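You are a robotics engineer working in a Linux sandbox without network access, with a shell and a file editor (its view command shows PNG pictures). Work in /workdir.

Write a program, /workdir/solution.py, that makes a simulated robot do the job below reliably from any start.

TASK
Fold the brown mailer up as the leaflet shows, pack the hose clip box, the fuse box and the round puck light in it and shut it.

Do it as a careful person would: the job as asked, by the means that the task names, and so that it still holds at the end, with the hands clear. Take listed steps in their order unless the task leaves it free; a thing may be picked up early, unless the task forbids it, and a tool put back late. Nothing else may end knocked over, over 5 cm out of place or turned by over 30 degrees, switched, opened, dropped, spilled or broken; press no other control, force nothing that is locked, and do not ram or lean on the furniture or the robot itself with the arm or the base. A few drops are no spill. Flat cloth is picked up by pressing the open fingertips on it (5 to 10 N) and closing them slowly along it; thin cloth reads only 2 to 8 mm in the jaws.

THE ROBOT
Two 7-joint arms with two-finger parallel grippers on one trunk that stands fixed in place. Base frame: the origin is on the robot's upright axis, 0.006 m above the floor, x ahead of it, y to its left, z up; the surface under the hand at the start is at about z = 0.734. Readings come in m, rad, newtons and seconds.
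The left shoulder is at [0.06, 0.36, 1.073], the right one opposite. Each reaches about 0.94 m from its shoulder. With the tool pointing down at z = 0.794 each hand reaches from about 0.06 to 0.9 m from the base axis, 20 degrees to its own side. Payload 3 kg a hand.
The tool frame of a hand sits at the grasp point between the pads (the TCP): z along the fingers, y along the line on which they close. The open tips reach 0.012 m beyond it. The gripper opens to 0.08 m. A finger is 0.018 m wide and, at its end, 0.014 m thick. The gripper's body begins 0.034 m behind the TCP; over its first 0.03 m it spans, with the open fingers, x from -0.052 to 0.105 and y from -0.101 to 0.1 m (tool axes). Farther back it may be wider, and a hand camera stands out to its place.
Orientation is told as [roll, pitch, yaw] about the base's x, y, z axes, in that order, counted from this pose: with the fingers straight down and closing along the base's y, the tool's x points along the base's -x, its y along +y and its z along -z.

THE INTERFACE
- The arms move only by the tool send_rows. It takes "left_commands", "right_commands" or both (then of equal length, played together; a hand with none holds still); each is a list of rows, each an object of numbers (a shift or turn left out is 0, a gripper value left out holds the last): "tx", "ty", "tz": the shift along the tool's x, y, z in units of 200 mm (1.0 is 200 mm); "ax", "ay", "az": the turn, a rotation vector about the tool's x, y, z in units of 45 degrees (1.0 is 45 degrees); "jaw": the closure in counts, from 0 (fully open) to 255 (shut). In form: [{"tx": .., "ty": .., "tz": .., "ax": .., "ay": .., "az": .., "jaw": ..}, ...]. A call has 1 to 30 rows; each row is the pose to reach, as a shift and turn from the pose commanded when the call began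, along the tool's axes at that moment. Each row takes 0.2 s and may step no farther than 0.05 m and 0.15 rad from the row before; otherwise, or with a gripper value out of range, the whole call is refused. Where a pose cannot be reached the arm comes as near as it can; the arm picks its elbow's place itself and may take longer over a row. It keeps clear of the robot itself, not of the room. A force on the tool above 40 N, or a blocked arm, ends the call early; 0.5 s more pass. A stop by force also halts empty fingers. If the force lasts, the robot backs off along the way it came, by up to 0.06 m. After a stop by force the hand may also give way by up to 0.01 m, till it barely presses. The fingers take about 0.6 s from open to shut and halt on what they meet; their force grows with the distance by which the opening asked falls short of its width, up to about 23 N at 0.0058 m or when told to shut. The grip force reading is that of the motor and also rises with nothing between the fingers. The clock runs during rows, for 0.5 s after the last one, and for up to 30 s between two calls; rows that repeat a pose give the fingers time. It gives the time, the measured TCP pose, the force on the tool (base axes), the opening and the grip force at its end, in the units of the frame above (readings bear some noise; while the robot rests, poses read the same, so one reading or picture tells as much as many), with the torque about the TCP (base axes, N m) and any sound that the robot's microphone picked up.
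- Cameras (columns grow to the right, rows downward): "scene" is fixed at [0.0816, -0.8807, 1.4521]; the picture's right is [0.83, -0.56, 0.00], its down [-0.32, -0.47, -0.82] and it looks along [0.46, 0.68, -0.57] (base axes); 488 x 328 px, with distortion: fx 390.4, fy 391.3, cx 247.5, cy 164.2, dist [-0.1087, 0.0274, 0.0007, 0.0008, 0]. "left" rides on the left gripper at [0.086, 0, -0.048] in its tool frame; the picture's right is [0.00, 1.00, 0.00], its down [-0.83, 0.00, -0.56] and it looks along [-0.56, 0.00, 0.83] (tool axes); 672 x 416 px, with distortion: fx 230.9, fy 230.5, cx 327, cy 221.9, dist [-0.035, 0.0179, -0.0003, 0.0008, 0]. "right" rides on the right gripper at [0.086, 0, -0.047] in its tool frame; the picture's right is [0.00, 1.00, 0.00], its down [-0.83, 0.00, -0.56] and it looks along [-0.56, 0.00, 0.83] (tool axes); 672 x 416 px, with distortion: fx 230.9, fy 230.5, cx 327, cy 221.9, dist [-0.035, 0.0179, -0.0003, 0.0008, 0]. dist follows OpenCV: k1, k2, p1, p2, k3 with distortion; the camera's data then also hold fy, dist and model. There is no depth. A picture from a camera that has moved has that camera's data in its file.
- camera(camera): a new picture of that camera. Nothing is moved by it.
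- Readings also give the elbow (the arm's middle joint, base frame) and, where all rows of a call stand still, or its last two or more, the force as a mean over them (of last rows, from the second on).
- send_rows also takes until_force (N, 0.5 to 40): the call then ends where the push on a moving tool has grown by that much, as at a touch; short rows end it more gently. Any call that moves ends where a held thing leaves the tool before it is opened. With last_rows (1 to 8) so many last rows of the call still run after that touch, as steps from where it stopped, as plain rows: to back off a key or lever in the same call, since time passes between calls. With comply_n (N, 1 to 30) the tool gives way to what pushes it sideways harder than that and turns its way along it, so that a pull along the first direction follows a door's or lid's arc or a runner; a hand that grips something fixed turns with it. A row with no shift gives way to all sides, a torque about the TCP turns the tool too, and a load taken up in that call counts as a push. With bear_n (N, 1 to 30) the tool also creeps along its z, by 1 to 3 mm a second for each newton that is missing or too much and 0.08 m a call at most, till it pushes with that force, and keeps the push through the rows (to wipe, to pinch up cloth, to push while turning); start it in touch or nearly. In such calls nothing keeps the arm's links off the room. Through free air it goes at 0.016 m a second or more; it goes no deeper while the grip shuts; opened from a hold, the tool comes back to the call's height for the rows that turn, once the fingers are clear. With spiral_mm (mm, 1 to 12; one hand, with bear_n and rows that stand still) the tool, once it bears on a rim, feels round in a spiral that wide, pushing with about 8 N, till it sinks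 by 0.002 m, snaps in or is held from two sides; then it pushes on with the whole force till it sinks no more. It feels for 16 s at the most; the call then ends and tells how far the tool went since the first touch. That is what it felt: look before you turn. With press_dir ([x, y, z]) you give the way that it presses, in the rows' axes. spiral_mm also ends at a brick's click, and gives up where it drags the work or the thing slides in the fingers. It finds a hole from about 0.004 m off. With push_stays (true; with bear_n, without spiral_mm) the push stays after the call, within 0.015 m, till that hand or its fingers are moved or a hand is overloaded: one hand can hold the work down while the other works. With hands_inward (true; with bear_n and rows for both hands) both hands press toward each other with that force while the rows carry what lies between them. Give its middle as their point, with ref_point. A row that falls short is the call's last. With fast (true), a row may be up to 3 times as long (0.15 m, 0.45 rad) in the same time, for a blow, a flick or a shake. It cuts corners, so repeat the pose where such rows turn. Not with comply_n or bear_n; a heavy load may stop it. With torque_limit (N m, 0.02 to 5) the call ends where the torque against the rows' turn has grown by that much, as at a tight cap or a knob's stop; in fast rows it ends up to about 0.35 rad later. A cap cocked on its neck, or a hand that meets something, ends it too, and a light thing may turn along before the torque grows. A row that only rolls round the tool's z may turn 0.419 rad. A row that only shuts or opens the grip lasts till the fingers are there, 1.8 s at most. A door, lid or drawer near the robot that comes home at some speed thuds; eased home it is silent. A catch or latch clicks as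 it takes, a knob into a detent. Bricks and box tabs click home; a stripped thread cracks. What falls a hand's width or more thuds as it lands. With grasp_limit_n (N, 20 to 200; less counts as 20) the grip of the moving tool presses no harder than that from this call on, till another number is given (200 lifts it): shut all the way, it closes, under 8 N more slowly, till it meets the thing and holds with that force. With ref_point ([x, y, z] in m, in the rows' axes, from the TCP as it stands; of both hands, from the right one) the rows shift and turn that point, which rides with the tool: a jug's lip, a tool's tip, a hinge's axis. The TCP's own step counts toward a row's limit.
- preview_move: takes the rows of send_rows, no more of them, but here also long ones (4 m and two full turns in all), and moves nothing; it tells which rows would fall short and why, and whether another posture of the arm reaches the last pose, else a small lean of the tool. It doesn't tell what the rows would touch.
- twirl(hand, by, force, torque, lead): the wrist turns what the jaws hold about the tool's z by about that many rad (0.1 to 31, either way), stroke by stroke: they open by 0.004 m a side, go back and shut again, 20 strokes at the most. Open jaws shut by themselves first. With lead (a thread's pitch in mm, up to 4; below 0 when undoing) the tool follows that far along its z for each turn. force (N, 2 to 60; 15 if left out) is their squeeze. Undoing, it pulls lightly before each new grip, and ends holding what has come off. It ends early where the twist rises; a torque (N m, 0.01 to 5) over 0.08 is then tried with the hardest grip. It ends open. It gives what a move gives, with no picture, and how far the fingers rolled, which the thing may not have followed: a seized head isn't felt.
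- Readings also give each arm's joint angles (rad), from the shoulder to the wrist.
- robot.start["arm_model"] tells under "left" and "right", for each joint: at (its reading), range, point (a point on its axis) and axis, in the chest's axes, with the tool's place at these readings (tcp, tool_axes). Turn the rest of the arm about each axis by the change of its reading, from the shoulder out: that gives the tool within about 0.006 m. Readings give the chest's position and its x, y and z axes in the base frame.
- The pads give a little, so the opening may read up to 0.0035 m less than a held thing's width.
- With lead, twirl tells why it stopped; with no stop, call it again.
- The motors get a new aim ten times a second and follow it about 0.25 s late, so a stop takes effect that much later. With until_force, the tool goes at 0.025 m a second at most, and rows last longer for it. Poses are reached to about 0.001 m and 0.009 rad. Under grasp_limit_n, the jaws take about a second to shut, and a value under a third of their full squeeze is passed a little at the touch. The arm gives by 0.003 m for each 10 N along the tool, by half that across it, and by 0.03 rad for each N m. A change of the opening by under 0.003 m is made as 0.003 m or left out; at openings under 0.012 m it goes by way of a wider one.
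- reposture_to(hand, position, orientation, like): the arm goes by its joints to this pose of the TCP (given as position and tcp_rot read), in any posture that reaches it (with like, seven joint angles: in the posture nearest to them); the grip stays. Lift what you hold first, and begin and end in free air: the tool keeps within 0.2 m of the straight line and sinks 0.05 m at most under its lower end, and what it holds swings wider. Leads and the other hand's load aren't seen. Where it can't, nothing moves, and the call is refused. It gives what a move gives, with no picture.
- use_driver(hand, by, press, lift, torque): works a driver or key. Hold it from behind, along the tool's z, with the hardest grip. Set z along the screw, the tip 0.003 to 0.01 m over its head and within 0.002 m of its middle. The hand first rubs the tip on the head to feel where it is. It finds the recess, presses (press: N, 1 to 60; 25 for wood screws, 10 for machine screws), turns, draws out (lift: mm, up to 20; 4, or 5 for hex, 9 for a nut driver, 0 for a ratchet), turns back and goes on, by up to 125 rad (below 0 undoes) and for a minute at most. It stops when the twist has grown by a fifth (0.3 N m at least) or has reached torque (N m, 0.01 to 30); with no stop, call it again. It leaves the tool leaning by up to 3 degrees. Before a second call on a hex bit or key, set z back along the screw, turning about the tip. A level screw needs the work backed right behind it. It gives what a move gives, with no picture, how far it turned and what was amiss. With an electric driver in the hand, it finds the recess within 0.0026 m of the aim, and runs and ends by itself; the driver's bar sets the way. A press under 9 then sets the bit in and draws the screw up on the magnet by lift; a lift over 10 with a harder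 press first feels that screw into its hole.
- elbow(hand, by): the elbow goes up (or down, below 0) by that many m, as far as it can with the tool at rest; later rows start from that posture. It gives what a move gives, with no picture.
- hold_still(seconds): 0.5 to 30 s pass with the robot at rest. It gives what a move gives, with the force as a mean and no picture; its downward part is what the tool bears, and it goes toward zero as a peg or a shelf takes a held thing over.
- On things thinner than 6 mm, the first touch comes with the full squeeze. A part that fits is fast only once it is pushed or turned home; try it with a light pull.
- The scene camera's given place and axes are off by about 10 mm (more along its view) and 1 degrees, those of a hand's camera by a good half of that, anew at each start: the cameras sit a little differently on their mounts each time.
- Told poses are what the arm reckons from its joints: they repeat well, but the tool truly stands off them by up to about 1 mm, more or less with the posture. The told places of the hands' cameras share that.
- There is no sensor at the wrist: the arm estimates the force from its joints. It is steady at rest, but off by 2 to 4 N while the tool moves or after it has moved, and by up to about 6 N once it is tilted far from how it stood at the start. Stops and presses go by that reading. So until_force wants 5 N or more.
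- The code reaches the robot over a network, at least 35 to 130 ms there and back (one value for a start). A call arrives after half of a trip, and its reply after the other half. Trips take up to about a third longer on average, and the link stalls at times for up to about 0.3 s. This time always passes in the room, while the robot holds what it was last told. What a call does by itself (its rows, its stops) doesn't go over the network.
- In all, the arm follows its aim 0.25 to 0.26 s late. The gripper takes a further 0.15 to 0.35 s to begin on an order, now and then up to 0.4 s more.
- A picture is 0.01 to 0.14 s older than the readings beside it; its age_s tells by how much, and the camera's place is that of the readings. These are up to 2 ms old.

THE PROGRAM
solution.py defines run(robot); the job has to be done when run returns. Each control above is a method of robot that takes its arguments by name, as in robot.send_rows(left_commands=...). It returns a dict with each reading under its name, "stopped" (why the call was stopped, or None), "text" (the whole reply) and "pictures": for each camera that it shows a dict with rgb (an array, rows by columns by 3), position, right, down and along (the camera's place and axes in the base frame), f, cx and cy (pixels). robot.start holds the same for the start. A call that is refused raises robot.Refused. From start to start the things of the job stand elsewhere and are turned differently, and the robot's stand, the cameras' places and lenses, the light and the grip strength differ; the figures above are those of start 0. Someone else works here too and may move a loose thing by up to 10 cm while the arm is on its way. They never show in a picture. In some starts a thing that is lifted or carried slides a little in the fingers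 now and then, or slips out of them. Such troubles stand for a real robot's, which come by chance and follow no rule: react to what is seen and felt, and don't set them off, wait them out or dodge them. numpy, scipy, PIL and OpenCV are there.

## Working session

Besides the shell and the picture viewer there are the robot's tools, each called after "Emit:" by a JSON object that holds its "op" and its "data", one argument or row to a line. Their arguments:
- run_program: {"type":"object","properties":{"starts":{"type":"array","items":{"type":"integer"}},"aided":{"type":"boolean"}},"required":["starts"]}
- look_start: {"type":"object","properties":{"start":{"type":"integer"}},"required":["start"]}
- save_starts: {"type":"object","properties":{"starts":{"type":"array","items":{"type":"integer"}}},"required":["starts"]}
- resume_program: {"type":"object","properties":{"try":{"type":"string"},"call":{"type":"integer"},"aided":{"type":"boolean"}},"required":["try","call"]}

Start 0 reads:
t: 0.0
left_position: [0.4871, 0.2885, 1.0159]
left_tcp_rot: [0.002, 0.0, 0.0]
left_wrist_force: [0.0, 0.0, 0.0]
left_moment: [0.0, 0.0, 0.0]
left_finger_gap: 0.0802
left_grasp_force: 0.0
left_joint angles: [0.066, -0.274, 0.099, 2.52, 0.033, 0.895, 0.141]
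left_elbow: [0.0532, 0.3518, 1.3989]
right_position: [0.5932, -0.2205, 0.9851]
right_tcp_rot: [0.0, 0.0, 0.0]
right_wrist_force: [0.0, 0.0, 0.0]
right_moment: [0.0, 0.0, 0.0]
right_finger_gap: 0.0802
right_grasp_force: 0.0
right_joint angles: [0.178, 0.112, 0.08, 2.164, -0.012, 0.866, 0.264]
right_elbow: [0.1739, -0.333, 1.3781]
chest position: [-0.0, 0.0, 1.073]
chest axes: [[1.0, 0.0, 0.0], [0.0, 1.0, 0.0], [0.0, 0.0, 1.0]]
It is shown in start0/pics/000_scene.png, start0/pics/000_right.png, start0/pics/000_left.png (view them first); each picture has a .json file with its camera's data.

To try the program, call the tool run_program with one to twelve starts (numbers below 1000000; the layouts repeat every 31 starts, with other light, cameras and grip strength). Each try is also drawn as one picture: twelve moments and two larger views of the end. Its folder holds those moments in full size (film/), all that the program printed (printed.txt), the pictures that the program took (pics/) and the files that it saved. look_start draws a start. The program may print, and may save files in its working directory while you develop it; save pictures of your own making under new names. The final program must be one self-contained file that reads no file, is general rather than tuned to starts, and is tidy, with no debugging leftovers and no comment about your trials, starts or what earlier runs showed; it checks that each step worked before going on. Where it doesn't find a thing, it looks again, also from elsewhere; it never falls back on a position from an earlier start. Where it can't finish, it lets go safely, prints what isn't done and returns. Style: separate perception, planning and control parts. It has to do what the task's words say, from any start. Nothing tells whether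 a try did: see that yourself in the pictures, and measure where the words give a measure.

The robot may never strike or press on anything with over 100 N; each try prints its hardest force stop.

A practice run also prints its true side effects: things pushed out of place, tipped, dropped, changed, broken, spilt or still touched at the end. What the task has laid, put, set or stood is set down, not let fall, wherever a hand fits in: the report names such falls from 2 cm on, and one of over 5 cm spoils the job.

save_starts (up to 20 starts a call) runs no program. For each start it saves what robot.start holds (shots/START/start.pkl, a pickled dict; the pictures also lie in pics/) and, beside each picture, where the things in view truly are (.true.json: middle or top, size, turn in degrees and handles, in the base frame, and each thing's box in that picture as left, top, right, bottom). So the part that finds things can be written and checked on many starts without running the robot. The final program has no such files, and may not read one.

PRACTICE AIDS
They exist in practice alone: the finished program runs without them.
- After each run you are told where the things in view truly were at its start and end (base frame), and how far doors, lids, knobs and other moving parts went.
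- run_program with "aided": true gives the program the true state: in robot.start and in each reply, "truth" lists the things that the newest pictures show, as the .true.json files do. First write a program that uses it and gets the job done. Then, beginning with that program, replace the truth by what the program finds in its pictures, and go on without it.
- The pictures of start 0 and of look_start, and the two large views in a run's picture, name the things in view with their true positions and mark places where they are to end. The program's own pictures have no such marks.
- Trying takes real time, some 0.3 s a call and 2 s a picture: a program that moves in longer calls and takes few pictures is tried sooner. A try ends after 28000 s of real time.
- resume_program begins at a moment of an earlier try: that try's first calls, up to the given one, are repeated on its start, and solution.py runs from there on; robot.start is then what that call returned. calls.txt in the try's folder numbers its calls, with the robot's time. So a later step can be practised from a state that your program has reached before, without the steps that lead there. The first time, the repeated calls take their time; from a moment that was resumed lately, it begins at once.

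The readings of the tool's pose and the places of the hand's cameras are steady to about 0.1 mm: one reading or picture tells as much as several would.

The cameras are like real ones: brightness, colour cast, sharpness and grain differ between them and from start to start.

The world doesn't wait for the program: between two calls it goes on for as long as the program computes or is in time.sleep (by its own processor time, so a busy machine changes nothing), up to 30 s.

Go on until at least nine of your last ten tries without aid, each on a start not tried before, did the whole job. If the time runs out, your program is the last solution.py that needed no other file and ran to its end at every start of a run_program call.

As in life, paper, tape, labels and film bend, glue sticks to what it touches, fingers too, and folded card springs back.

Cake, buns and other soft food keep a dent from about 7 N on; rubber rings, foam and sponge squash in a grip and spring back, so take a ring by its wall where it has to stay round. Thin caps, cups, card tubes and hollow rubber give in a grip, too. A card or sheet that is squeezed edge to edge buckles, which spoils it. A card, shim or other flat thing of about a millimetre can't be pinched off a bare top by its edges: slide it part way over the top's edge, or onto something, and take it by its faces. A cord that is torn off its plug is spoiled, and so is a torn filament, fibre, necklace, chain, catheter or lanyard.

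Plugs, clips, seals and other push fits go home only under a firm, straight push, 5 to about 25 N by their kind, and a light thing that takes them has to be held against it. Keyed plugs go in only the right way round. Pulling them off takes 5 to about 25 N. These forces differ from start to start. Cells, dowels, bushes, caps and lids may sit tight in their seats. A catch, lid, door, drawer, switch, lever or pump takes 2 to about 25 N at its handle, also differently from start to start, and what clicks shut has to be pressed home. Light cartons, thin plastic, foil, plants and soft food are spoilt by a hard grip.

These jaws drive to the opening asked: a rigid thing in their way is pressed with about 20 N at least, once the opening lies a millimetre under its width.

```bash
cd /workdir && ls -laR . | head -50 && cat start0/pics/*.json; nproc; free -g; python3 -V
```

```text
.:
total 16
drwxr-xr-x  4 agent agent 4096 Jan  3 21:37 .
drwxr-xr-x 22 root  root  4096 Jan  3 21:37 ..
drwxr-xr-x  2 agent agent 4096 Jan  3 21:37 pics
drwxr-xr-x  3 agent agent 4096 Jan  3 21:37 start0

./pics:
total 8
drwxr-xr-x 2 agent agent 4096 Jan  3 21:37 .
drwxr-xr-x 4 agent agent 4096 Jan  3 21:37 ..

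./start0:
total 12
drwxr-xr-x 3 agent agent 4096 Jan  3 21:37 .
drwxr-xr-x 4 agent agent 4096 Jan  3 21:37 ..
drwxr-xr-x 2 agent agent 4096 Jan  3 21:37 pics

./start0/pics:
total 1016
drwxr-xr-x 2 agent agent   4096 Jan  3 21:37 .
drwxr-xr-x 3 agent agent   4096 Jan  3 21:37 ..
-rw-r--r-- 1 agent agent    270 Jan  1  1970 000_left.json
-rw-r--r-- 1 agent agent 333624 Jan  1  1970 000_left.png
-rw-r--r-- 1 agent agent    276 Jan  1  1970 000_right.json
-rw-r--r-- 1 agent agent 419341 Jan  1  1970 000_right.png
-rw-r--r-- 1 agent agent    276 Jan  1  1970 000_scene.json
-rw-r--r-- 1 agent agent 258817 Jan  1  1970 000_scene.png
{"position": [0.4024, 0.2893, 1.0627], "right": [0.0001, 1.0, 0.001], "down": [0.827, -0.0007, 0.5621], "along": [0.5621, 0.0009, -0.827], "f": 230.9, "cx": 327.0, "cy": 221.9, "fy": 230.5, "dist": [-0.035, 0.0179, -0.0003, 0.0008, 0], "model": "radial", "age_s": 0.088}{"position": [0.5068, -0.2207, 1.0336], "right": [-0.0002, 1.0, -0.0004], "down": [0.8264, 0.0004, 0.5631], "along": [0.5631, -0.0002, -0.8264], "f": 230.9, "cx": 327.0, "cy": 221.9, "fy": 230.5, "dist": [-0.035, 0.0179, -0.0003, 0.0008, 0], "model": "radial", "age_s": 0.073}{"position": [0.0816, -0.8807, 1.4521], "right": [0.827, -0.5622, 0.0], "down": [-0.3197, -0.4704, -0.8225], "along": [0.4624, 0.6802, -0.5687], "f": 390.4, "cx": 247.5, "cy": 164.2, "fy": 391.3, "dist": [-0.1087, 0.0274, 0.0007, 0.0008, 0], "model": "radial", "age_s": 0.089}2
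               total        used        free      shared  buff/cache   available
Mem:               3           0           3           0           0           3
Swap:              0           0           0
Python 3.13.15
```

View /workdir/start0/pics/000_scene.png

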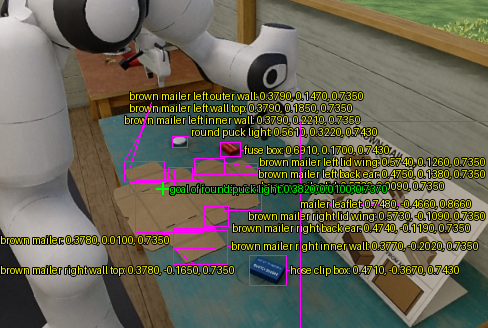

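View /workdir/start0/pics/000_right.png

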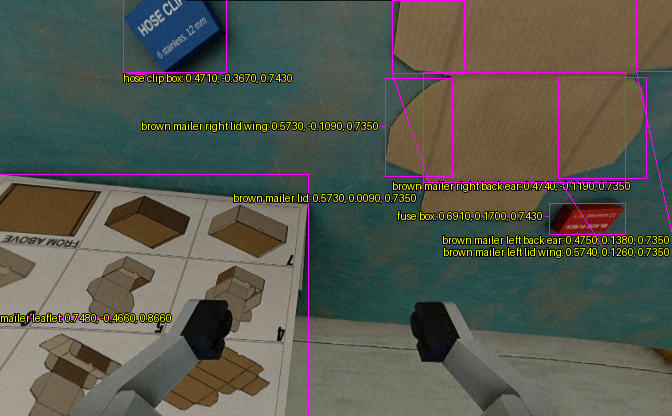

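View /workdir/start0/pics/000_left.png

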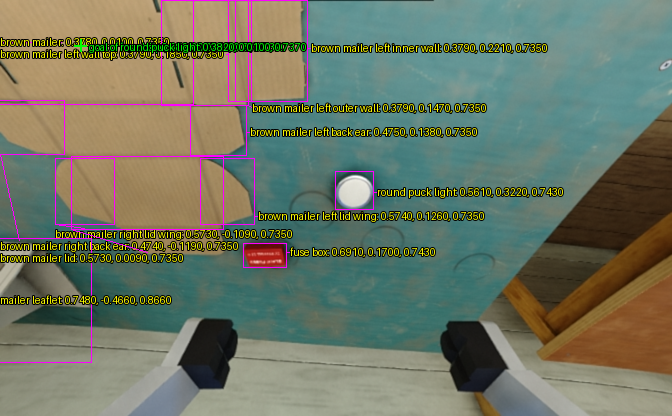

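Emit:
{"op": "save_starts", "data": {
  "starts": [0,1,2,3,4,5,6,7,8,9,10,11,12,13,14,15]
}}

```text
shots/0: start.pkl, pics/000_scene.true.json, pics/000_right.true.json, pics/000_left.true.json
shots/1: start.pkl, pics/000_scene.true.json, pics/000_right.true.json, pics/000_left.true.json
shots/2: start.pkl, pics/000_scene.true.json, pics/000_right.true.json, pics/000_left.true.json
shots/3: start.pkl, pics/000_scene.true.json, pics/000_right.true.json, pics/000_left.true.json
shots/4: start.pkl, pics/000_scene.true.json, pics/000_right.true.json, pics/000_left.true.json
shots/5: start.pkl, pics/000_scene.true.json, pics/000_right.true.json, pics/000_left.true.json
shots/6: start.pkl, pics/000_scene.true.json, pics/000_right.true.json, pics/000_left.true.json
shots/7: start.pkl, pics/000_scene.true.json, pics/000_right.true.json, pics/000_left.true.json
shots/8: start.pkl, pics/000_scene.true.json, pics/000_right.true.json, pics/000_left.true.json
shots/9: start.pkl, pics/000_scene.true.json, pics/000_right.true.json, pics/000_left.true.json
shots/10: start.pkl, pics/000_scene.true.json, pics/000_right.true.json, pics/000_left.true.json
shots/11: start.pkl, pics/000_scene.true.json, pics/000_right.true.json, pics/000_left.true.json
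shots/12: start.pkl, pics/000_scene.true.json, pics/000_right.true.json, pics/000_left.true.json
shots/13: start.pkl, pics/000_scene.true.json, pics/000_right.true.json, pics/000_left.true.json
shots/14: start.pkl, pics/000_scene.true.json, pics/000_right.true.json, pics/000_left.true.json
shots/15: start.pkl, pics/000_scene.true.json, pics/000_right.true.json, pics/000_left.true.json
```

```bash
cd /workdir && ls -la shots/0 shots/0/pics && cat shots/0/pics/000_scene.true.json && python3 -c "
import pickle
d=pickle.load(open('shots/0/start.pkl','rb'))
for k,v in d.items():
    if k!='pictures': print(k,':',v)
    else:
        for c,p in v.items(): print(c,{a:(b if a!='rgb' else b.shape) for a,b in p.items()})
"; pip list 2>/dev/null
```

```text
shots/0:
total 2124
drwxr-xr-x  3 agent agent    4096 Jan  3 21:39 .
drwxr-xr-x 18 agent agent    4096 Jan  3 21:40 ..
drwxr-xr-x  2 agent agent    4096 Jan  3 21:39 pics
-rw-r--r--  1 agent agent 2162456 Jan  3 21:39 start.pkl

shots/0/pics:
total 1004
drwxr-xr-x 2 agent agent   4096 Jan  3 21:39 .
drwxr-xr-x 3 agent agent   4096 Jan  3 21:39 ..
-rw-r--r-- 1 agent agent    270 Jan  1  1970 000_left.json
-rw-r--r-- 1 agent agent 317363 Jan  1  1970 000_left.png
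-rw-r--r-- 1 agent agent   3283 Jan  1  1970 000_left.true.json
-rw-r--r-- 1 agent agent    276 Jan  1  1970 000_right.json
-rw-r--r-- 1 agent agent 428696 Jan  1  1970 000_right.png
-rw-r--r-- 1 agent agent   3168 Jan  1  1970 000_right.true.json
-rw-r--r-- 1 agent agent    276 Jan  1  1970 000_scene.json
-rw-r--r-- 1 agent agent 241703 Jan  1  1970 000_scene.png
-rw-r--r-- 1 agent agent   3380 Jan  1  1970 000_scene.true.json
{"time_s": 0.0, "things": [{"name": "brown mailer", "centre": [0.378, 0.01, 0.735], "size": [0.206, 0.128, 0.003], "yaw": -90.0, "tilt": 0, "foot_top_z": [0.734, 0.737], "box": [135, 180, 203, 232]}, {"name": "hose clip box", "centre": [0.471, -0.367, 0.743], "size": [0.075, 0.046, 0.019], "yaw": 117.0, "tilt": 0, "foot_top_z": [0.734, 0.753], "box": [249, 255, 286, 285]}, {"name": "brown mailer inside", "top": [0.382, 0.01, 0.737], "size": [0.162, 0.101], "yaw": -90.0}, {"name": "fuse box", "centre": [0.691, 0.17, 0.743], "size": [0.068, 0.042, 0.018], "yaw": -87.0, "tilt": 0, "foot_top_z": [0.734, 0.752], "box": [220, 142, 240, 156]}, {"name": "round puck light", "centre": [0.561, 0.322, 0.743], "size": [0.056, 0.056, 0.018], "yaw": 107.0, "tilt": 0, "foot_top_z": [0.734, 0.752], "box": [172, 136, 187, 147]}, {"name": "brown mailer right lid wing", "centre": [0.573, -0.109, 0.735], "handles": [[0.586, -0.134, 0.735]], "moves": "turns", "axis": [-1.0, 0.0, 0.0], "pivot": [0.571, -0.083, 0.735], "now": 0.0, "shut_open": [90.0, 0.0], "box": [223, 191, 261, 210]}, {"name": "brown mailer right back ear", "centre": [0.474, -0.119, 0.735], "handles": [[0.47, -0.143, 0.735]], "moves": "turns", "axis": [-1.0, 0.0, 0.0], "pivot": [0.477, -0.091, 0.735], "now": 0.0, "shut_open": [90.0, 0.0], "box": [204, 206, 228, 226]}, {"name": "brown mailer left inner wall",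 "centre": [0.379, 0.221, 0.735], "handles": [[0.379, 0.247, 0.735]], "moves": "turns", "axis": [1.0, 0.0, 0.0], "pivot": [0.379, 0.188, 0.735], "now": 0.0, "shut_open": [90.0, 0.0], "box": [124, 161, 164, 181]}, {"name": "brown mailer left wall top", "centre": [0.379, 0.185, 0.735], "moves": "turns", "axis": [1.0, 0.0, 0.0], "pivot": [0.379, 0.181, 0.735], "now": 0.0, "shut_open": [90.0, 0.0], "box": [129, 169, 164, 182]}, {"name": "brown mailer left back ear", "centre": [0.475, 0.138, 0.735], "handles": [[0.472, 0.161, 0.735]], "moves": "turns", "axis": [1.0, 0.0, 0.0], "pivot": [0.477, 0.109, 0.735], "now": 0.0, "shut_open": [90.0, 0.0], "box": [168, 167, 192, 180]}, {"name": "brown mailer right inner wall", "centre": [0.377, -0.202, 0.735], "handles": [[0.377, -0.228, 0.735]], "moves": "turns", "axis": [-1.0, 0.0, 0.0], "pivot": [0.378, -0.168, 0.735], "now": 0.0, "shut_open": [90.0, 0.0], "box": [173, 230, 227, 264]}, {"name": "mailer leaflet", "centre": [0.748, -0.466, 0.866], "size": [0.42, 0.193, 0.265], "yaw": -96.0, "tilt": 0, "foot_top_z": [0.734, 0.999], "box": [300, 121, 497, 330]}, {"name": "brown mailer left outer wall", "centre": [0.379, 0.147, 0.735], "moves": "turns", "axis": [1.0, 0.0, 0.0], "pivot": [0.379, 0.113, 0.735], "now": 0.0, "shut_open": [90.0, 0.0], "box": [129, 169, 174, 193]}, {"name": "brown mailer right wall top", "centre": [0.378, -0.165, 0.735], "moves": "turns", "axis": [-1.0, 0.0, 0.0], "pivot": [0.378, -0.162, 0.735], "now": 0.0, "shut_open": [90.0, 0.0], "box": [173, 228, 215, 248]}, {"name": "brown mailer left lid wing", "centre": [0.574, 0.126, 0.735], "handles": [[0.587, 0.152, 0.735]], "moves": "turns", "axis": [1.0, 0.0, 0.0], "pivot": [0.571, 0.101, 0.735], "now": 0.0, "shut_open": [90.0, 0.0], "box": [194, 158, 224, 175]}, {"name":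 "brown mailer lid", "centre": [0.573, 0.009, 0.735], "moves": "turns", "axis": [0.0, -1.0, 0.0], "pivot": [0.51, 0.009, 0.735], "now": -0.0, "shut_open": [90.0, 0.0], "box": [195, 163, 257, 205]}]}stopped : None
text : t: 0.0
left_position: [0.4871, 0.2885, 1.0159]
left_tcp_rot: [0.002, 0.0, 0.0]
left_wrist_force: [0.0, 0.0, 0.0]
left_moment: [0.0, 0.0, 0.0]
left_finger_gap: 0.0802
left_grasp_force: 0.0
left_joint angles: [0.066, -0.274, 0.099, 2.52, 0.033, 0.895, 0.141]
left_elbow: [0.0532, 0.3518, 1.3989]
right_position: [0.5932, -0.2205, 0.9851]
right_tcp_rot: [0.0, 0.0, 0.0]
right_wrist_force: [0.0, 0.0, 0.0]
right_moment: [0.0, 0.0, 0.0]
right_finger_gap: 0.0802
right_grasp_force: 0.0
right_joint angles: [0.178, 0.112, 0.08, 2.164, -0.012, 0.866, 0.264]
right_elbow: [0.1739, -0.333, 1.3781]
chest position: [-0.0, 0.0, 1.073]
chest axes: [[1.0, 0.0, 0.0], [0.0, 1.0, 0.0], [0.0, 0.0, 1.0]]
t : 0.0
left_position : [0.4871, 0.2885, 1.0159]
left_tcp_rot : [0.002, 0.0, 0.0]
left_wrist_force : [0.0, 0.0, 0.0]
left_moment : [0.0, 0.0, 0.0]
left_finger_gap : 0.0802
left_grasp_force : 0.0
left_joint angles : [0.066, -0.274, 0.099, 2.52, 0.033, 0.895, 0.141]
left_elbow : [0.0532, 0.3518, 1.3989]
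right_position : [0.5932, -0.2205, 0.9851]
right_tcp_rot : [0.0, 0.0, 0.0]
right_wrist_force : [0.0, 0.0, 0.0]
right_moment : [0.0, 0.0, 0.0]
right_finger_gap : 0.0802
right_grasp_force : 0.0
right_joint angles : [0.178, 0.112, 0.08, 2.164, -0.012, 0.866, 0.264]
right_elbow : [0.1739, -0.333, 1.3781]
chest position : [-0.0, 0.0, 1.073]
chest axes : [[1.0, 0.0, 0.0], [0.0, 1.0, 0.0], [0.0, 0.0, 1.0]]
scene {'position': array([ 0.0816, -0.8807,  1.4521]), 'right': array([ 0.827 , -0.5622,  0.    ]), 'down': array([-0.3197, -0.4704, -0.8225]), 'along': array([ 0.4624,  0.6802, -0.5687]), 'f': 390.4, 'cx': 247.5, 'cy': 164.2, 'fy': 391.3, 'dist': array([-0.1087,  0.0274,  0.0007,  0.0008,  0.    ]), 'model': 'radial', 'age_s': 0.089, 'rgb': (328, 488, 3)}
right {'position': array([ 0.5068, -0.2207,  1.0336]), 'right': array([-2.e-04,  1.e+00, -4.e-04]), 'down': array([8.264e-01, 4.000e-04, 5.631e-01]), 'along': array([ 5.631e-01, -2.000e-04, -8.264e-01]), 'f': 230.9, 'cx': 327.0, 'cy': 221.9, 'fy': 230.5, 'dist': array([-0.035 ,  0.0179, -0.0003,  0.0008,  0.    ]), 'model': 'radial', 'age_s': 0.073, 'rgb': (416, 672, 3)}
left {'position': array([0.4024, 0.2893, 1.0627]), 'right': array([1.e-04, 1.e+00, 1.e-03]), 'down': array([ 8.270e-01, -7.000e-04,  5.621e-01]), 'along': array([ 0.5621,  0.0009, -0.827 ]), 'f': 230.9, 'cx': 327.0, 'cy': 221.9, 'fy': 230.5, 'dist': array([-0.035 ,  0.0179, -0.0003,  0.0008,  0.    ]), 'model': 'radial', 'age_s': 0.088, 'rgb': (416, 672, 3)}
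arm_model : {'left': {'at': [0.06632, -0.27367, 0.09879, 2.5206, 0.03299, 0.89448, 0.14067], 'range': [[-2.86234, 2.86234], [-1.72788, 1.72788], [-2.86234, 2.86234], [0.10472, 3.03687], [-2.86234, 2.86234], [-0.57596, 3.12414], [-3.64774, 2.07694]], 'point': [[0.06, 0.36, 0.0], [0.06, 0.36, 0.0], [-0.0252, 0.3657, 0.3042], [0.0531, 0.3523, 0.3264], [0.4003, 0.3006, 0.1501], [0.4003, 0.3006, 0.1501], [0.4873, 0.2883, 0.043]], 'axis': [[0.0, 0.0, -1.0], [0.0662, 0.9978, 0.0], [0.2696, -0.0179, -0.9628], [0.1606, 0.9867, 0.0266], [-0.7718, 0.1087, 0.6266], [0.1402, 0.9901, 0.0009], [0.0007, -0.001, 1.0]], 'slides': [False, False, False, False, False, False, False], 'tcp': [0.4872, 0.2884, -0.057], 'tool_axes': [[-1.0, 0.0, 0.0007], [0.0, 1.0, 0.001], [-0.0007, 0.001, -1.0]]}, 'right': {'at': [0.17715, 0.11135, 0.07994, 2.16456, -0.01204, 0.86568, 0.26407], 'range': [[-2.86234, 2.86234], [-1.72788, 1.72788], [-2.86234, 2.86234], [0.10472, 3.03687], [-2.86234, 2.86234], [-0.57596, 3.12414], [-3.64774, 2.07694]], 'point': [[0.06, -0.36, 0.0], [0.06, -0.36, 0.0], [0.0946, -0.3538, 0.314], [0.1739, -0.3329, 0.3049], [0.5081, -0.2435, 0.119], [0.5081, -0.2435, 0.119], [0.5931, -0.2205, 0.012]], 'axis': [[0.0, 0.0, 1.0], [-0.1763, 0.9843, 0.0], [0.1094, 0.0196, 0.9938], [-0.2539, 0.9672, 0.0089], [0.7353, 0.199, -0.6478], [-0.2615, 0.9652, -0.0003], [0.0005, -0.0002, -1.0]], 'slides': [False, False, False, False, False, False, False], 'tcp': [0.5931, -0.2205, -0.088], 'tool_axes': [[-1.0, -0.0004, -0.0005], [-0.0004, 1.0, -0.0002], [0.0005, -0.0002, -1.0]]}}
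```

Emit:
{"op": "save_starts", "data": {
  "starts": [16,17,18,19,20,21,22,23,24,25,26,27,28,29,30]
}}

```text
shots/16: start.pkl, pics/000_scene.true.json, pics/000_right.true.json, pics/000_left.true.json
shots/17: start.pkl, pics/000_scene.true.json, pics/000_right.true.json, pics/000_left.true.json
shots/18: start.pkl, pics/000_scene.true.json, pics/000_right.true.json, pics/000_left.true.json
shots/19: start.pkl, pics/000_scene.true.json, pics/000_right.true.json, pics/000_left.true.json
shots/20: start.pkl, pics/000_scene.true.json, pics/000_right.true.json, pics/000_left.true.json
shots/21: start.pkl, pics/000_scene.true.json, pics/000_right.true.json, pics/000_left.true.json
shots/22: start.pkl, pics/000_scene.true.json, pics/000_right.true.json, pics/000_left.true.json
shots/23: start.pkl, pics/000_scene.true.json, pics/000_right.true.json, pics/000_left.true.json
shots/24: start.pkl, pics/000_scene.true.json, pics/000_right.true.json, pics/000_left.true.json
shots/25: start.pkl, pics/000_scene.true.json, pics/000_right.true.json, pics/000_left.true.json
shots/26: start.pkl, pics/000_scene.true.json, pics/000_right.true.json, pics/000_left.true.json
shots/27: start.pkl, pics/000_scene.true.json, pics/000_right.true.json, pics/000_left.true.json
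shots/28: start.pkl, pics/000_scene.true.json, pics/000_right.true.json, pics/000_left.true.json
shots/29: start.pkl, pics/000_scene.true.json, pics/000_right.true.json, pics/000_left.true.json
shots/30: start.pkl, pics/000_scene.true.json, pics/000_right.true.json, pics/000_left.true.json
```

```bash
cd /workdir && cat > summ.py <<'E'
import json,glob,pickle
for s in range(31):
    T={}
    for c in ['scene','left','right']:
        for t in json.load(open(f'shots/{s}/pics/000_{c}.true.json'))['things']:
            T[t['name']]=t
    d=pickle.load(open(f'shots/{s}/start.pkl','rb'))
    print('==',s,d['left_position'],d['right_position'],d['chest position'],d['pictures']['scene']['position'])
    for n,t in T.items():
        if 'moves' not in t: print('  ',n,t.get('centre',t.get('top')),t['size'],t['yaw'])
E
python3 summ.py; python3 -c "
import numpy,scipy,cv2,PIL;print(numpy.__version__,scipy.__version__,cv2.__version__)
import importlib
for m in ['mujoco','matplotlib','torch','sklearn','numba','skimage']:
    print(m, importlib.util.find_spec(m))
"; which gcc g++
```

```text
== 0 [0.4871, 0.2885, 1.0159] [0.5932, -0.2205, 0.9851] [-0.0, 0.0, 1.073] [ 0.0816 -0.8807  1.4521]
   brown mailer [0.378, 0.01, 0.735] [0.206, 0.128, 0.003] -90.0
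   hose clip box [0.471, -0.367, 0.743] [0.075, 0.046, 0.019] 117.0
   brown mailer inside [0.382, 0.01, 0.737] [0.162, 0.101] -90.0
   fuse box [0.691, 0.17, 0.743] [0.068, 0.042, 0.018] -87.0
   round puck light [0.561, 0.322, 0.743] [0.056, 0.056, 0.018] 107.0
   mailer leaflet [0.748, -0.466, 0.866] [0.42, 0.193, 0.265] -96.0
== 1 [0.5005, 0.2297, 0.998] [0.6452, -0.2116, 1.0815] [-0.0, 0.0, 1.0729] [0.5736 0.7536 1.4747]
   brown mailer [0.536, 0.004, 0.749] [0.206, 0.128, 0.003] -104.0
   hose clip box [0.611, -0.31, 0.757] [0.075, 0.046, 0.019] -92.0
   brown mailer inside [0.54, 0.003, 0.751] [0.162, 0.101] -104.0
   fuse box [0.677, 0.407, 0.757] [0.068, 0.042, 0.018] -2.0
   round puck light [0.707, 0.194, 0.757] [0.056, 0.056, 0.018] 58.0
   mailer leaflet [0.779, -0.426, 0.881] [0.42, 0.193, 0.265] -115.0
== 2 [0.5574, 0.1505, 1.0018] [0.6095, -0.3034, 1.0151] [0.0001, -0.0, 1.073] [ 0.1316 -0.6793  1.655 ]
   brown mailer [0.537, -0.094, 0.744] [0.206, 0.128, 0.003] -64.0
   hose clip box [0.406, -0.386, 0.752] [0.075, 0.046, 0.019] -79.0
   brown mailer inside [0.541, -0.093, 0.746] [0.162, 0.101] -64.0
   fuse box [0.543, 0.328, 0.752] [0.068, 0.042, 0.018] -136.0
   round puck light [0.515, 0.193, 0.752] [0.056, 0.056, 0.018] -157.0
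   mailer leaflet [0.691, -0.561, 0.876] [0.42, 0.193, 0.265] -103.0
== 3 [0.4555, 0.3049, 1.0111] [0.5372, -0.1282, 1.0731] [-0.0, 0.0001, 1.073] [ 0.4425 -1.0593  1.7965]
   brown mailer [0.608, 0.048, 0.751] [0.206, 0.128, 0.003] 132.0
   hose clip box [0.652, -0.318, 0.759] [0.075, 0.046, 0.019] -123.0
   brown mailer inside [0.605, 0.045, 0.752] [0.162, 0.101] 132.0
   fuse box [0.457, 0.369, 0.758] [0.068, 0.042, 0.018] -98.0
   round puck light [0.713, 0.295, 0.758] [0.056, 0.056, 0.018] -78.0
== 4 [0.6139, 0.3241, 1.0049] [0.646, -0.2439, 1.0129] [0.0002, -0.0002, 1.073] [ 0.2155 -0.8988  1.445 ]
   brown mailer [0.509, -0.002, 0.732] [0.206, 0.128, 0.003] 142.0
   hose clip box [0.591, -0.297, 0.74] [0.075, 0.046, 0.019] 55.0
   brown mailer inside [0.506, -0.005, 0.734] [0.162, 0.101] 142.0
   fuse box [0.632, 0.194, 0.74] [0.068, 0.042, 0.018] 21.0
   round puck light [0.428, 0.289, 0.74] [0.056, 0.056, 0.018] -67.0
   mailer leaflet [0.792, -0.423, 0.863] [0.42, 0.193, 0.265] -75.0
== 5 [0.5125, 0.1951, 1.0848] [0.5972, -0.3322, 1.0879] [-0.0, -0.0001, 1.0731] [ 0.3795 -0.8597  1.6117]
   brown mailer [0.427, -0.082, 0.748] [0.206, 0.128, 0.003] -112.0
   hose clip box [0.596, -0.395, 0.756] [0.075, 0.046, 0.019] 156.0
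   brown mailer inside [0.43, -0.083, 0.75] [0.162, 0.101] -112.0
   fuse box [0.564, 0.34, 0.756] [0.068, 0.042, 0.018] -126.0
   round puck light [0.643, 0.172, 0.756] [0.056, 0.056, 0.018] 94.0
   mailer leaflet [0.827, -0.457, 0.879] [0.42, 0.193, 0.265] -86.0
== 6 [0.5948, 0.2806, 1.0478] [0.5957, -0.1284, 1.0157] [0.0001, -0.0002, 1.0731] [0.1796 0.7284 1.4251]
   brown mailer [0.423, 0.0, 0.745] [0.206, 0.128, 0.003] -62.0
   hose clip box [0.567, -0.311, 0.753] [0.075, 0.046, 0.019] -10.0
   brown mailer inside [0.426, 0.002, 0.747] [0.162, 0.101] -62.0
   fuse box [0.58, 0.318, 0.753] [0.068, 0.042, 0.018] -108.0
   round puck light [0.424, 0.33, 0.753] [0.056, 0.056, 0.018] -140.0
   mailer leaflet [0.813, -0.319, 0.877] [0.42, 0.193, 0.265] -106.0
== 7 [0.5269, 0.2729, 0.9874] [0.4948, -0.1422, 1.0787] [0.0001, -0.0001, 1.0732] [ 0.1532 -0.7195  1.5307]
   brown mailer [0.452, 0.048, 0.749] [0.206, 0.128, 0.003] -122.0
   hose clip box [0.487, -0.32, 0.757] [0.075, 0.046, 0.019] -65.0
   brown mailer inside [0.455, 0.046, 0.75] [0.162, 0.101] -122.0
   fuse box [0.698, 0.371, 0.756] [0.068, 0.042, 0.018] -101.0
   round puck light [0.716, 0.123, 0.756] [0.056, 0.056, 0.018] 77.0
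== 8 [0.5376, 0.2744, 1.0239] [0.5025, -0.1655, 0.9947] [0.0, -0.0002, 1.0729] [ 0.173  -0.8596  1.4637]
   brown mailer [0.459, 0.024, 0.746] [0.206, 0.128, 0.003] -94.0
   hose clip box [0.568, -0.336, 0.754] [0.075, 0.046, 0.019] -102.0
   brown mailer inside [0.463, 0.024, 0.747] [0.162, 0.101] -94.0
   fuse box [0.518, 0.345, 0.753] [0.068, 0.042, 0.018] -89.0
   round puck light [0.598, 0.283, 0.753] [0.056, 0.056, 0.018] -36.0
== 9 [0.622, 0.2651, 1.0031] [0.5159, -0.2457, 0.9799] [-0.0001, 0.0002, 1.0731] [-0.1027 -1.3452  1.9476]
   brown mailer [0.54, -0.02, 0.741] [0.206, 0.128, 0.003] -62.0
   hose clip box [0.657, -0.416, 0.749] [0.075, 0.046, 0.019] -163.0
   brown mailer inside [0.544, -0.019, 0.743] [0.162, 0.101] -62.0
   fuse box [0.675, 0.321, 0.749] [0.068, 0.042, 0.018] -122.0
   round puck light [0.377, 0.32, 0.749] [0.056, 0.056, 0.018] 41.0
== 10 [0.484, 0.312, 0.9905] [0.6183, -0.1785, 1.0487] [-0.0, 0.0, 1.0731] [-0.1405  0.2049  1.5099]
   brown mailer [0.6, 0.112, 0.747] [0.206, 0.128, 0.003] -154.0
   hose clip box [0.598, -0.431, 0.755] [0.075, 0.046, 0.019] -38.0
   brown mailer inside [0.602, 0.108, 0.748] [0.162, 0.101] -154.0
   fuse box [0.557, 0.319, 0.754] [0.068, 0.042, 0.018] 41.0
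   round puck light [0.396, 0.326, 0.754] [0.056, 0.056, 0.018] -155.0
   mailer leaflet [0.869, -0.346, 0.878] [0.42, 0.193, 0.265] -62.0
== 11 [0.5229, 0.3083, 1.0753] [0.5244, -0.1945, 1.0158] [-0.0001, 0.0001, 1.0732] [ 0.2154 -0.843   1.6192]
   brown mailer [0.618, 0.0, 0.75] [0.206, 0.128, 0.003] 170.0
   hose clip box [0.565, -0.386, 0.758] [0.075, 0.046, 0.019] -76.0
   brown mailer inside [0.617, -0.004, 0.751] [0.162, 0.101] 170.0
   fuse box [0.707, 0.248, 0.757] [0.068, 0.042, 0.018] 13.0
   round puck light [0.461, 0.263, 0.757] [0.056, 0.056, 0.018] 117.0
== 12 [0.4761, 0.4737, 0.9729] [0.4833, -0.0409, 0.965] [-0.0001, -0.0, 1.0729] [ 0.4363 -1.0943  1.6601]
   brown mailer [0.486, 0.153, 0.734] [0.206, 0.128, 0.003] -82.0
   hose clip box [0.647, -0.114, 0.742] [0.075, 0.046, 0.019] -90.0
   brown mailer inside [0.49, 0.154, 0.735] [0.162, 0.101] -82.0
   fuse box [0.716, 0.484, 0.741] [0.068, 0.042, 0.018] -151.0
   round puck light [0.606, 0.4, 0.741] [0.056, 0.056, 0.018] -15.0
== 13 [0.6014, 0.2894, 0.9813] [0.4834, -0.2384, 1.0581] [0.0001, 0.0001, 1.073] [ 0.0427 -0.6157  1.6158]
   brown mailer [0.492, -0.014, 0.737] [0.206, 0.128, 0.003] -86.0
   hose clip box [0.46, -0.398, 0.745] [0.075, 0.046, 0.019] -21.0
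   brown mailer inside [0.496, -0.014, 0.738] [0.162, 0.101] -86.0
   fuse box [0.667, 0.331, 0.744] [0.068, 0.042, 0.018] 136.0
   round puck light [0.771, 0.165, 0.744] [0.056, 0.056, 0.018] 132.0
== 14 [0.6207, 0.112, 1.023] [0.426, -0.3267, 0.978] [0.0001, 0.0, 1.0727] [ 0.1989 -0.9965  1.5018]
   brown mailer [0.604, -0.193, 0.743] [0.206, 0.128, 0.003] -104.0
   hose clip box [0.359, -0.307, 0.751] [0.075, 0.046, 0.019] 4.0
   brown mailer inside [0.608, -0.194, 0.744] [0.162, 0.101] -104.0
   fuse box [0.643, 0.134, 0.75] [0.068, 0.042, 0.018] 41.0
   round puck light [0.508, 0.146, 0.75] [0.056, 0.056, 0.018] -90.0
== 15 [0.536, 0.1634, 1.0725] [0.5321, -0.3639, 1.0599] [0.0, 0.0, 1.0732] [-0.006  -0.7164  1.6078]
   brown mailer [0.388, -0.156, 0.745] [0.206, 0.128, 0.003] -66.0
   hose clip box [0.442, -0.468, 0.753] [0.075, 0.046, 0.019] 132.0
   brown mailer inside [0.392, -0.154, 0.746] [0.162, 0.101] -66.0
   fuse box [0.478, 0.23, 0.752] [0.068, 0.042, 0.018] 0.0
   round puck light [0.58, 0.322, 0.752] [0.056, 0.056, 0.018] -178.0
   mailer leaflet [0.684, -0.563, 0.876] [0.42, 0.193, 0.265] -109.0
== 16 [0.5324, 0.3834, 0.9863] [0.5245, -0.1743, 1.0183] [-0.0002, -0.0, 1.0731] [ 0.2829 -0.7213  1.5096]
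   brown mailer [0.544, 0.014, 0.742] [0.206, 0.128, 0.003] -103.0
   hose clip box [0.766, -0.342, 0.75] [0.075, 0.046, 0.019] -163.0
   brown mailer inside [0.548, 0.013, 0.743] [0.162, 0.101] -103.0
   fuse box [0.39, 0.403, 0.749] [0.068, 0.042, 0.018] -85.0
   round puck light [0.541, 0.334, 0.749] [0.056, 0.056, 0.018] 80.0
== 17 [0.5258, 0.3536, 1.0161] [0.6788, -0.1425, 1.0342] [-0.0, 0.0, 1.0729] [ 0.3107 -0.6166  1.6266]
   brown mailer [0.5, 0.031, 0.733] [0.206, 0.128, 0.003] -85.0
   hose clip box [0.503, -0.385, 0.741] [0.075, 0.046, 0.019] 104.0
   brown mailer inside [0.504, 0.032, 0.735] [0.162, 0.101] -85.0
   fuse box [0.365, 0.246, 0.741] [0.068, 0.042, 0.018] 27.0
   round puck light [0.491, 0.388, 0.741] [0.056, 0.056, 0.018] 43.0
   mailer leaflet [0.909, -0.268, 0.865] [0.42, 0.193, 0.265] -87.0
== 18 [0.4809, 0.06, 0.9954] [0.5064, -0.481, 0.9969] [0.0001, 0.0001, 1.0731] [-0.1225 -0.7555  1.4518]
   brown mailer [0.49, -0.2, 0.747] [0.206, 0.128, 0.003] -92.0
   hose clip box [0.471, -0.513, 0.755] [0.075, 0.046, 0.019] -50.0
   brown mailer inside [0.494, -0.2, 0.748] [0.162, 0.101] -92.0
   fuse box [0.743, 0.0, 0.754] [0.068, 0.042, 0.018] 155.0
   round puck light [0.614, 0.148, 0.754] [0.056, 0.056, 0.018] 136.0
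   mailer leaflet [0.7, -0.661, 0.878] [0.42, 0.193, 0.265] -106.0
== 19 [0.5528, 0.3658, 1.0325] [0.6846, -0.1183, 1.0692] [0.0, 0.0001, 1.0729] [ 0.356  -0.8983  1.5699]
   brown mailer [0.64, 0.077, 0.749] [0.206, 0.128, 0.003] -172.0
   hose clip box [0.519, -0.35, 0.757] [0.075, 0.046, 0.019] -167.0
   brown mailer inside [0.64, 0.073, 0.751] [0.162, 0.101] -172.0
   fuse box [0.63, 0.369, 0.757] [0.068, 0.042, 0.018] -152.0
   round puck light [0.462, 0.36, 0.757] [0.056, 0.056, 0.018] 3.0
== 20 [0.5469, 0.2032, 1.0487] [0.6276, -0.2846, 1.0642] [-0.0001, -0.0, 1.0731] [ 0.2615 -1.0197  1.253 ]
   brown mailer [0.458, -0.099, 0.751] [0.206, 0.128, 0.003] -89.0
   hose clip box [0.473, -0.416, 0.759] [0.075, 0.046, 0.019] 23.0
   brown mailer inside [0.462, -0.099, 0.753] [0.162, 0.101] -89.0
   fuse box [0.613, 0.375, 0.759] [0.068, 0.042, 0.018] -124.0
   round puck light [0.581, 0.165, 0.759] [0.056, 0.056, 0.018] 99.0
   mailer leaflet [0.67, -0.502, 0.882] [0.42, 0.193, 0.265] -91.0
== 21 [0.4657, 0.4841, 0.9694] [0.4081, -0.0453, 1.052] [0.0001, -0.0001, 1.073] [ 0.2955 -0.7732  1.4554]
   brown mailer [0.567, 0.174, 0.734] [0.206, 0.128, 0.003] -51.0
   hose clip box [0.557, -0.327, 0.742] [0.075, 0.046, 0.019] 132.0
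   brown mailer inside [0.57, 0.176, 0.735] [0.162, 0.101] -51.0
   fuse box [0.446, 0.47, 0.741] [0.068, 0.042, 0.018] -113.0
   round puck light [0.593, 0.47, 0.741] [0.056, 0.056, 0.018] -90.0
== 22 [0.6072, 0.328, 0.9952] [0.5618, -0.1362, 1.0182] [0.0, 0.0, 1.0729] [ 0.5432 -0.9169  1.5415]
   brown mailer [0.585, 0.063, 0.735] [0.206, 0.128, 0.003] 139.0
   hose clip box [0.713, -0.418, 0.743] [0.075, 0.046, 0.019] -49.0
   brown mailer inside [0.582, 0.06, 0.737] [0.162, 0.101] 139.0
   fuse box [0.562, 0.368, 0.743] [0.068, 0.042, 0.018] -154.0
   round puck light [0.442, 0.311, 0.743] [0.056, 0.056, 0.018] 94.0
== 23 [0.6107, 0.3027, 1.0713] [0.5086, -0.1481, 1.0816] [0.0, -0.0001, 1.0728] [ 0.1775 -0.7356  1.5278]
   brown mailer [0.54, 0.015, 0.746] [0.206, 0.128, 0.003] -74.0
   hose clip box [0.6, -0.359, 0.754] [0.075, 0.046, 0.019] -69.0
   brown mailer inside [0.544, 0.016, 0.747] [0.162, 0.101] -74.0
   fuse box [0.636, 0.254, 0.753] [0.068, 0.042, 0.018] 31.0
   round puck light [0.329, 0.38, 0.753] [0.056, 0.056, 0.018] -126.0
== 24 [0.5012, 0.3475, 1.0133] [0.5124, -0.1193, 0.9764] [0.0001, 0.0, 1.0731] [ 0.2764 -0.9288  1.4021]
   brown mailer [0.453, 0.071, 0.745] [0.206, 0.128, 0.003] -108.0
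   hose clip box [0.664, -0.354, 0.753] [0.075, 0.046, 0.019] -147.0
   brown mailer inside [0.457, 0.07, 0.746] [0.162, 0.101] -108.0
   fuse box [0.762, 0.181, 0.752] [0.068, 0.042, 0.018] 107.0
   round puck light [0.464, 0.406, 0.752] [0.056, 0.056, 0.018] 75.0
== 25 [0.4691, 0.3446, 0.9982] [0.5804, -0.1407, 1.0859] [0.0002, 0.0001, 1.0729] [ 0.3278 -0.865   1.5877]
   brown mailer [0.376, 0.035, 0.747] [0.206, 0.128, 0.003] -100.0
   hose clip box [0.457, -0.247, 0.755] [0.075, 0.046, 0.019] -100.0
   brown mailer inside [0.38, 0.034, 0.748] [0.162, 0.101] -100.0
   fuse box [0.55, 0.225, 0.754] [0.068, 0.042, 0.018] 167.0
   round puck light [0.322, 0.331, 0.754] [0.056, 0.056, 0.018] -81.0
== 26 [0.533, 0.3641, 0.9907] [0.5421, -0.0894, 0.9787] [-0.0001, 0.0002, 1.0729] [ 0.0524 -0.7603  1.4703]
   brown mailer [0.629, 0.04, 0.741] [0.206, 0.128, 0.003] 70.0
   hose clip box [0.435, -0.203, 0.749] [0.075, 0.046, 0.019] -61.0
   brown mailer inside [0.625, 0.042, 0.743] [0.162, 0.101] 70.0
   fuse box [0.589, 0.349, 0.749] [0.068, 0.042, 0.018] 115.0
   round puck light [0.404, 0.342, 0.749] [0.056, 0.056, 0.018] -137.0
== 27 [0.5236, 0.1563, 1.0118] [0.5762, -0.2623, 1.0314] [0.0, -0.0001, 1.0731] [ 0.0795 -0.8703  1.4148]
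   brown mailer [0.539, -0.057, 0.737] [0.206, 0.128, 0.003] -38.0
   hose clip box [0.382, -0.392, 0.745] [0.075, 0.046, 0.019] 51.0
   brown mailer inside [0.541, -0.054, 0.738] [0.162, 0.101] -38.0
   fuse box [0.412, 0.187, 0.744] [0.068, 0.042, 0.018] -5.0
   round puck light [0.42, 0.31, 0.744] [0.056, 0.056, 0.018] -160.0
   mailer leaflet [0.714, -0.466, 0.868] [0.42, 0.193, 0.265] -88.0
== 28 [0.6318, 0.2991, 1.0509] [0.4828, -0.2046, 1.0863] [0.0001, 0.0001, 1.0729] [ 0.1406 -0.8714  1.4667]
   brown mailer [0.526, -0.032, 0.75] [0.206, 0.128, 0.003] -101.0
   hose clip box [0.478, -0.439, 0.758] [0.075, 0.046, 0.019] -144.0
   brown mailer inside [0.529, -0.033, 0.752] [0.162, 0.101] -101.0
   fuse box [0.591, 0.331, 0.758] [0.068, 0.042, 0.018] 15.0
   round puck light [0.397, 0.3, 0.758] [0.056, 0.056, 0.018] 126.0
== 29 [0.61, 0.3332, 0.999] [0.6657, -0.1752, 1.0798] [-0.0, -0.0002, 1.0731] [ 0.1876 -0.8817  1.4002]
   brown mailer [0.389, 0.01, 0.748] [0.206, 0.128, 0.003] -76.0
   hose clip box [0.372, -0.443, 0.756] [0.075, 0.046, 0.019] 96.0
   brown mailer inside [0.393, 0.011, 0.75] [0.162, 0.101] -76.0
   fuse box [0.654, 0.252, 0.756] [0.068, 0.042, 0.018] -152.0
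   round puck light [0.382, 0.369, 0.756] [0.056, 0.056, 0.018] -11.0
   mailer leaflet [0.693, -0.355, 0.879] [0.42, 0.193, 0.265] -75.0
== 30 [0.5402, 0.4096, 1.0399] [0.6066, -0.1039, 1.0773] [-0.0, -0.0002, 1.0729] [ 0.2016 -0.6605  1.5465]
   brown mailer [0.546, 0.085, 0.738] [0.206, 0.128, 0.003] 179.0
   hose clip box [0.635, -0.34, 0.746] [0.075, 0.046, 0.019] 5.0
   brown mailer inside [0.545, 0.081, 0.739] [0.162, 0.101] 179.0
   fuse box [0.398, 0.379, 0.745] [0.068, 0.042, 0.018] 39.0
   round puck light [0.623, 0.331, 0.745] [0.056, 0.056, 0.018] 43.0
2.3.5 1.16.1 4.12.0
matplotlib None
torch None
sklearn None
numba None
skimage Nonewhich: no gcc in (/usr/local/sbin:/usr/local/bin:/usr/sbin:/usr/bin:/sbin:/bin)
which: no g++ in (/usr/local/sbin:/usr/local/bin:/usr/sbin:/usr/bin:/sbin:/bin)
```

```bash
cd /workdir && python3 -c "
from PIL import Image
for k in range(2):
    W=Image.new('RGB',(488*4,328*4))
    for i in range(16):
        s=k*16+i
        if s>30: break
        W.paste(Image.open(f'shots/{s}/pics/000_scene.png').resize((488,328)),((i%4)*488,(i//4)*328))
    W.save(f'pics/sheet{k}.png')
"
```

```text
(no output)
```

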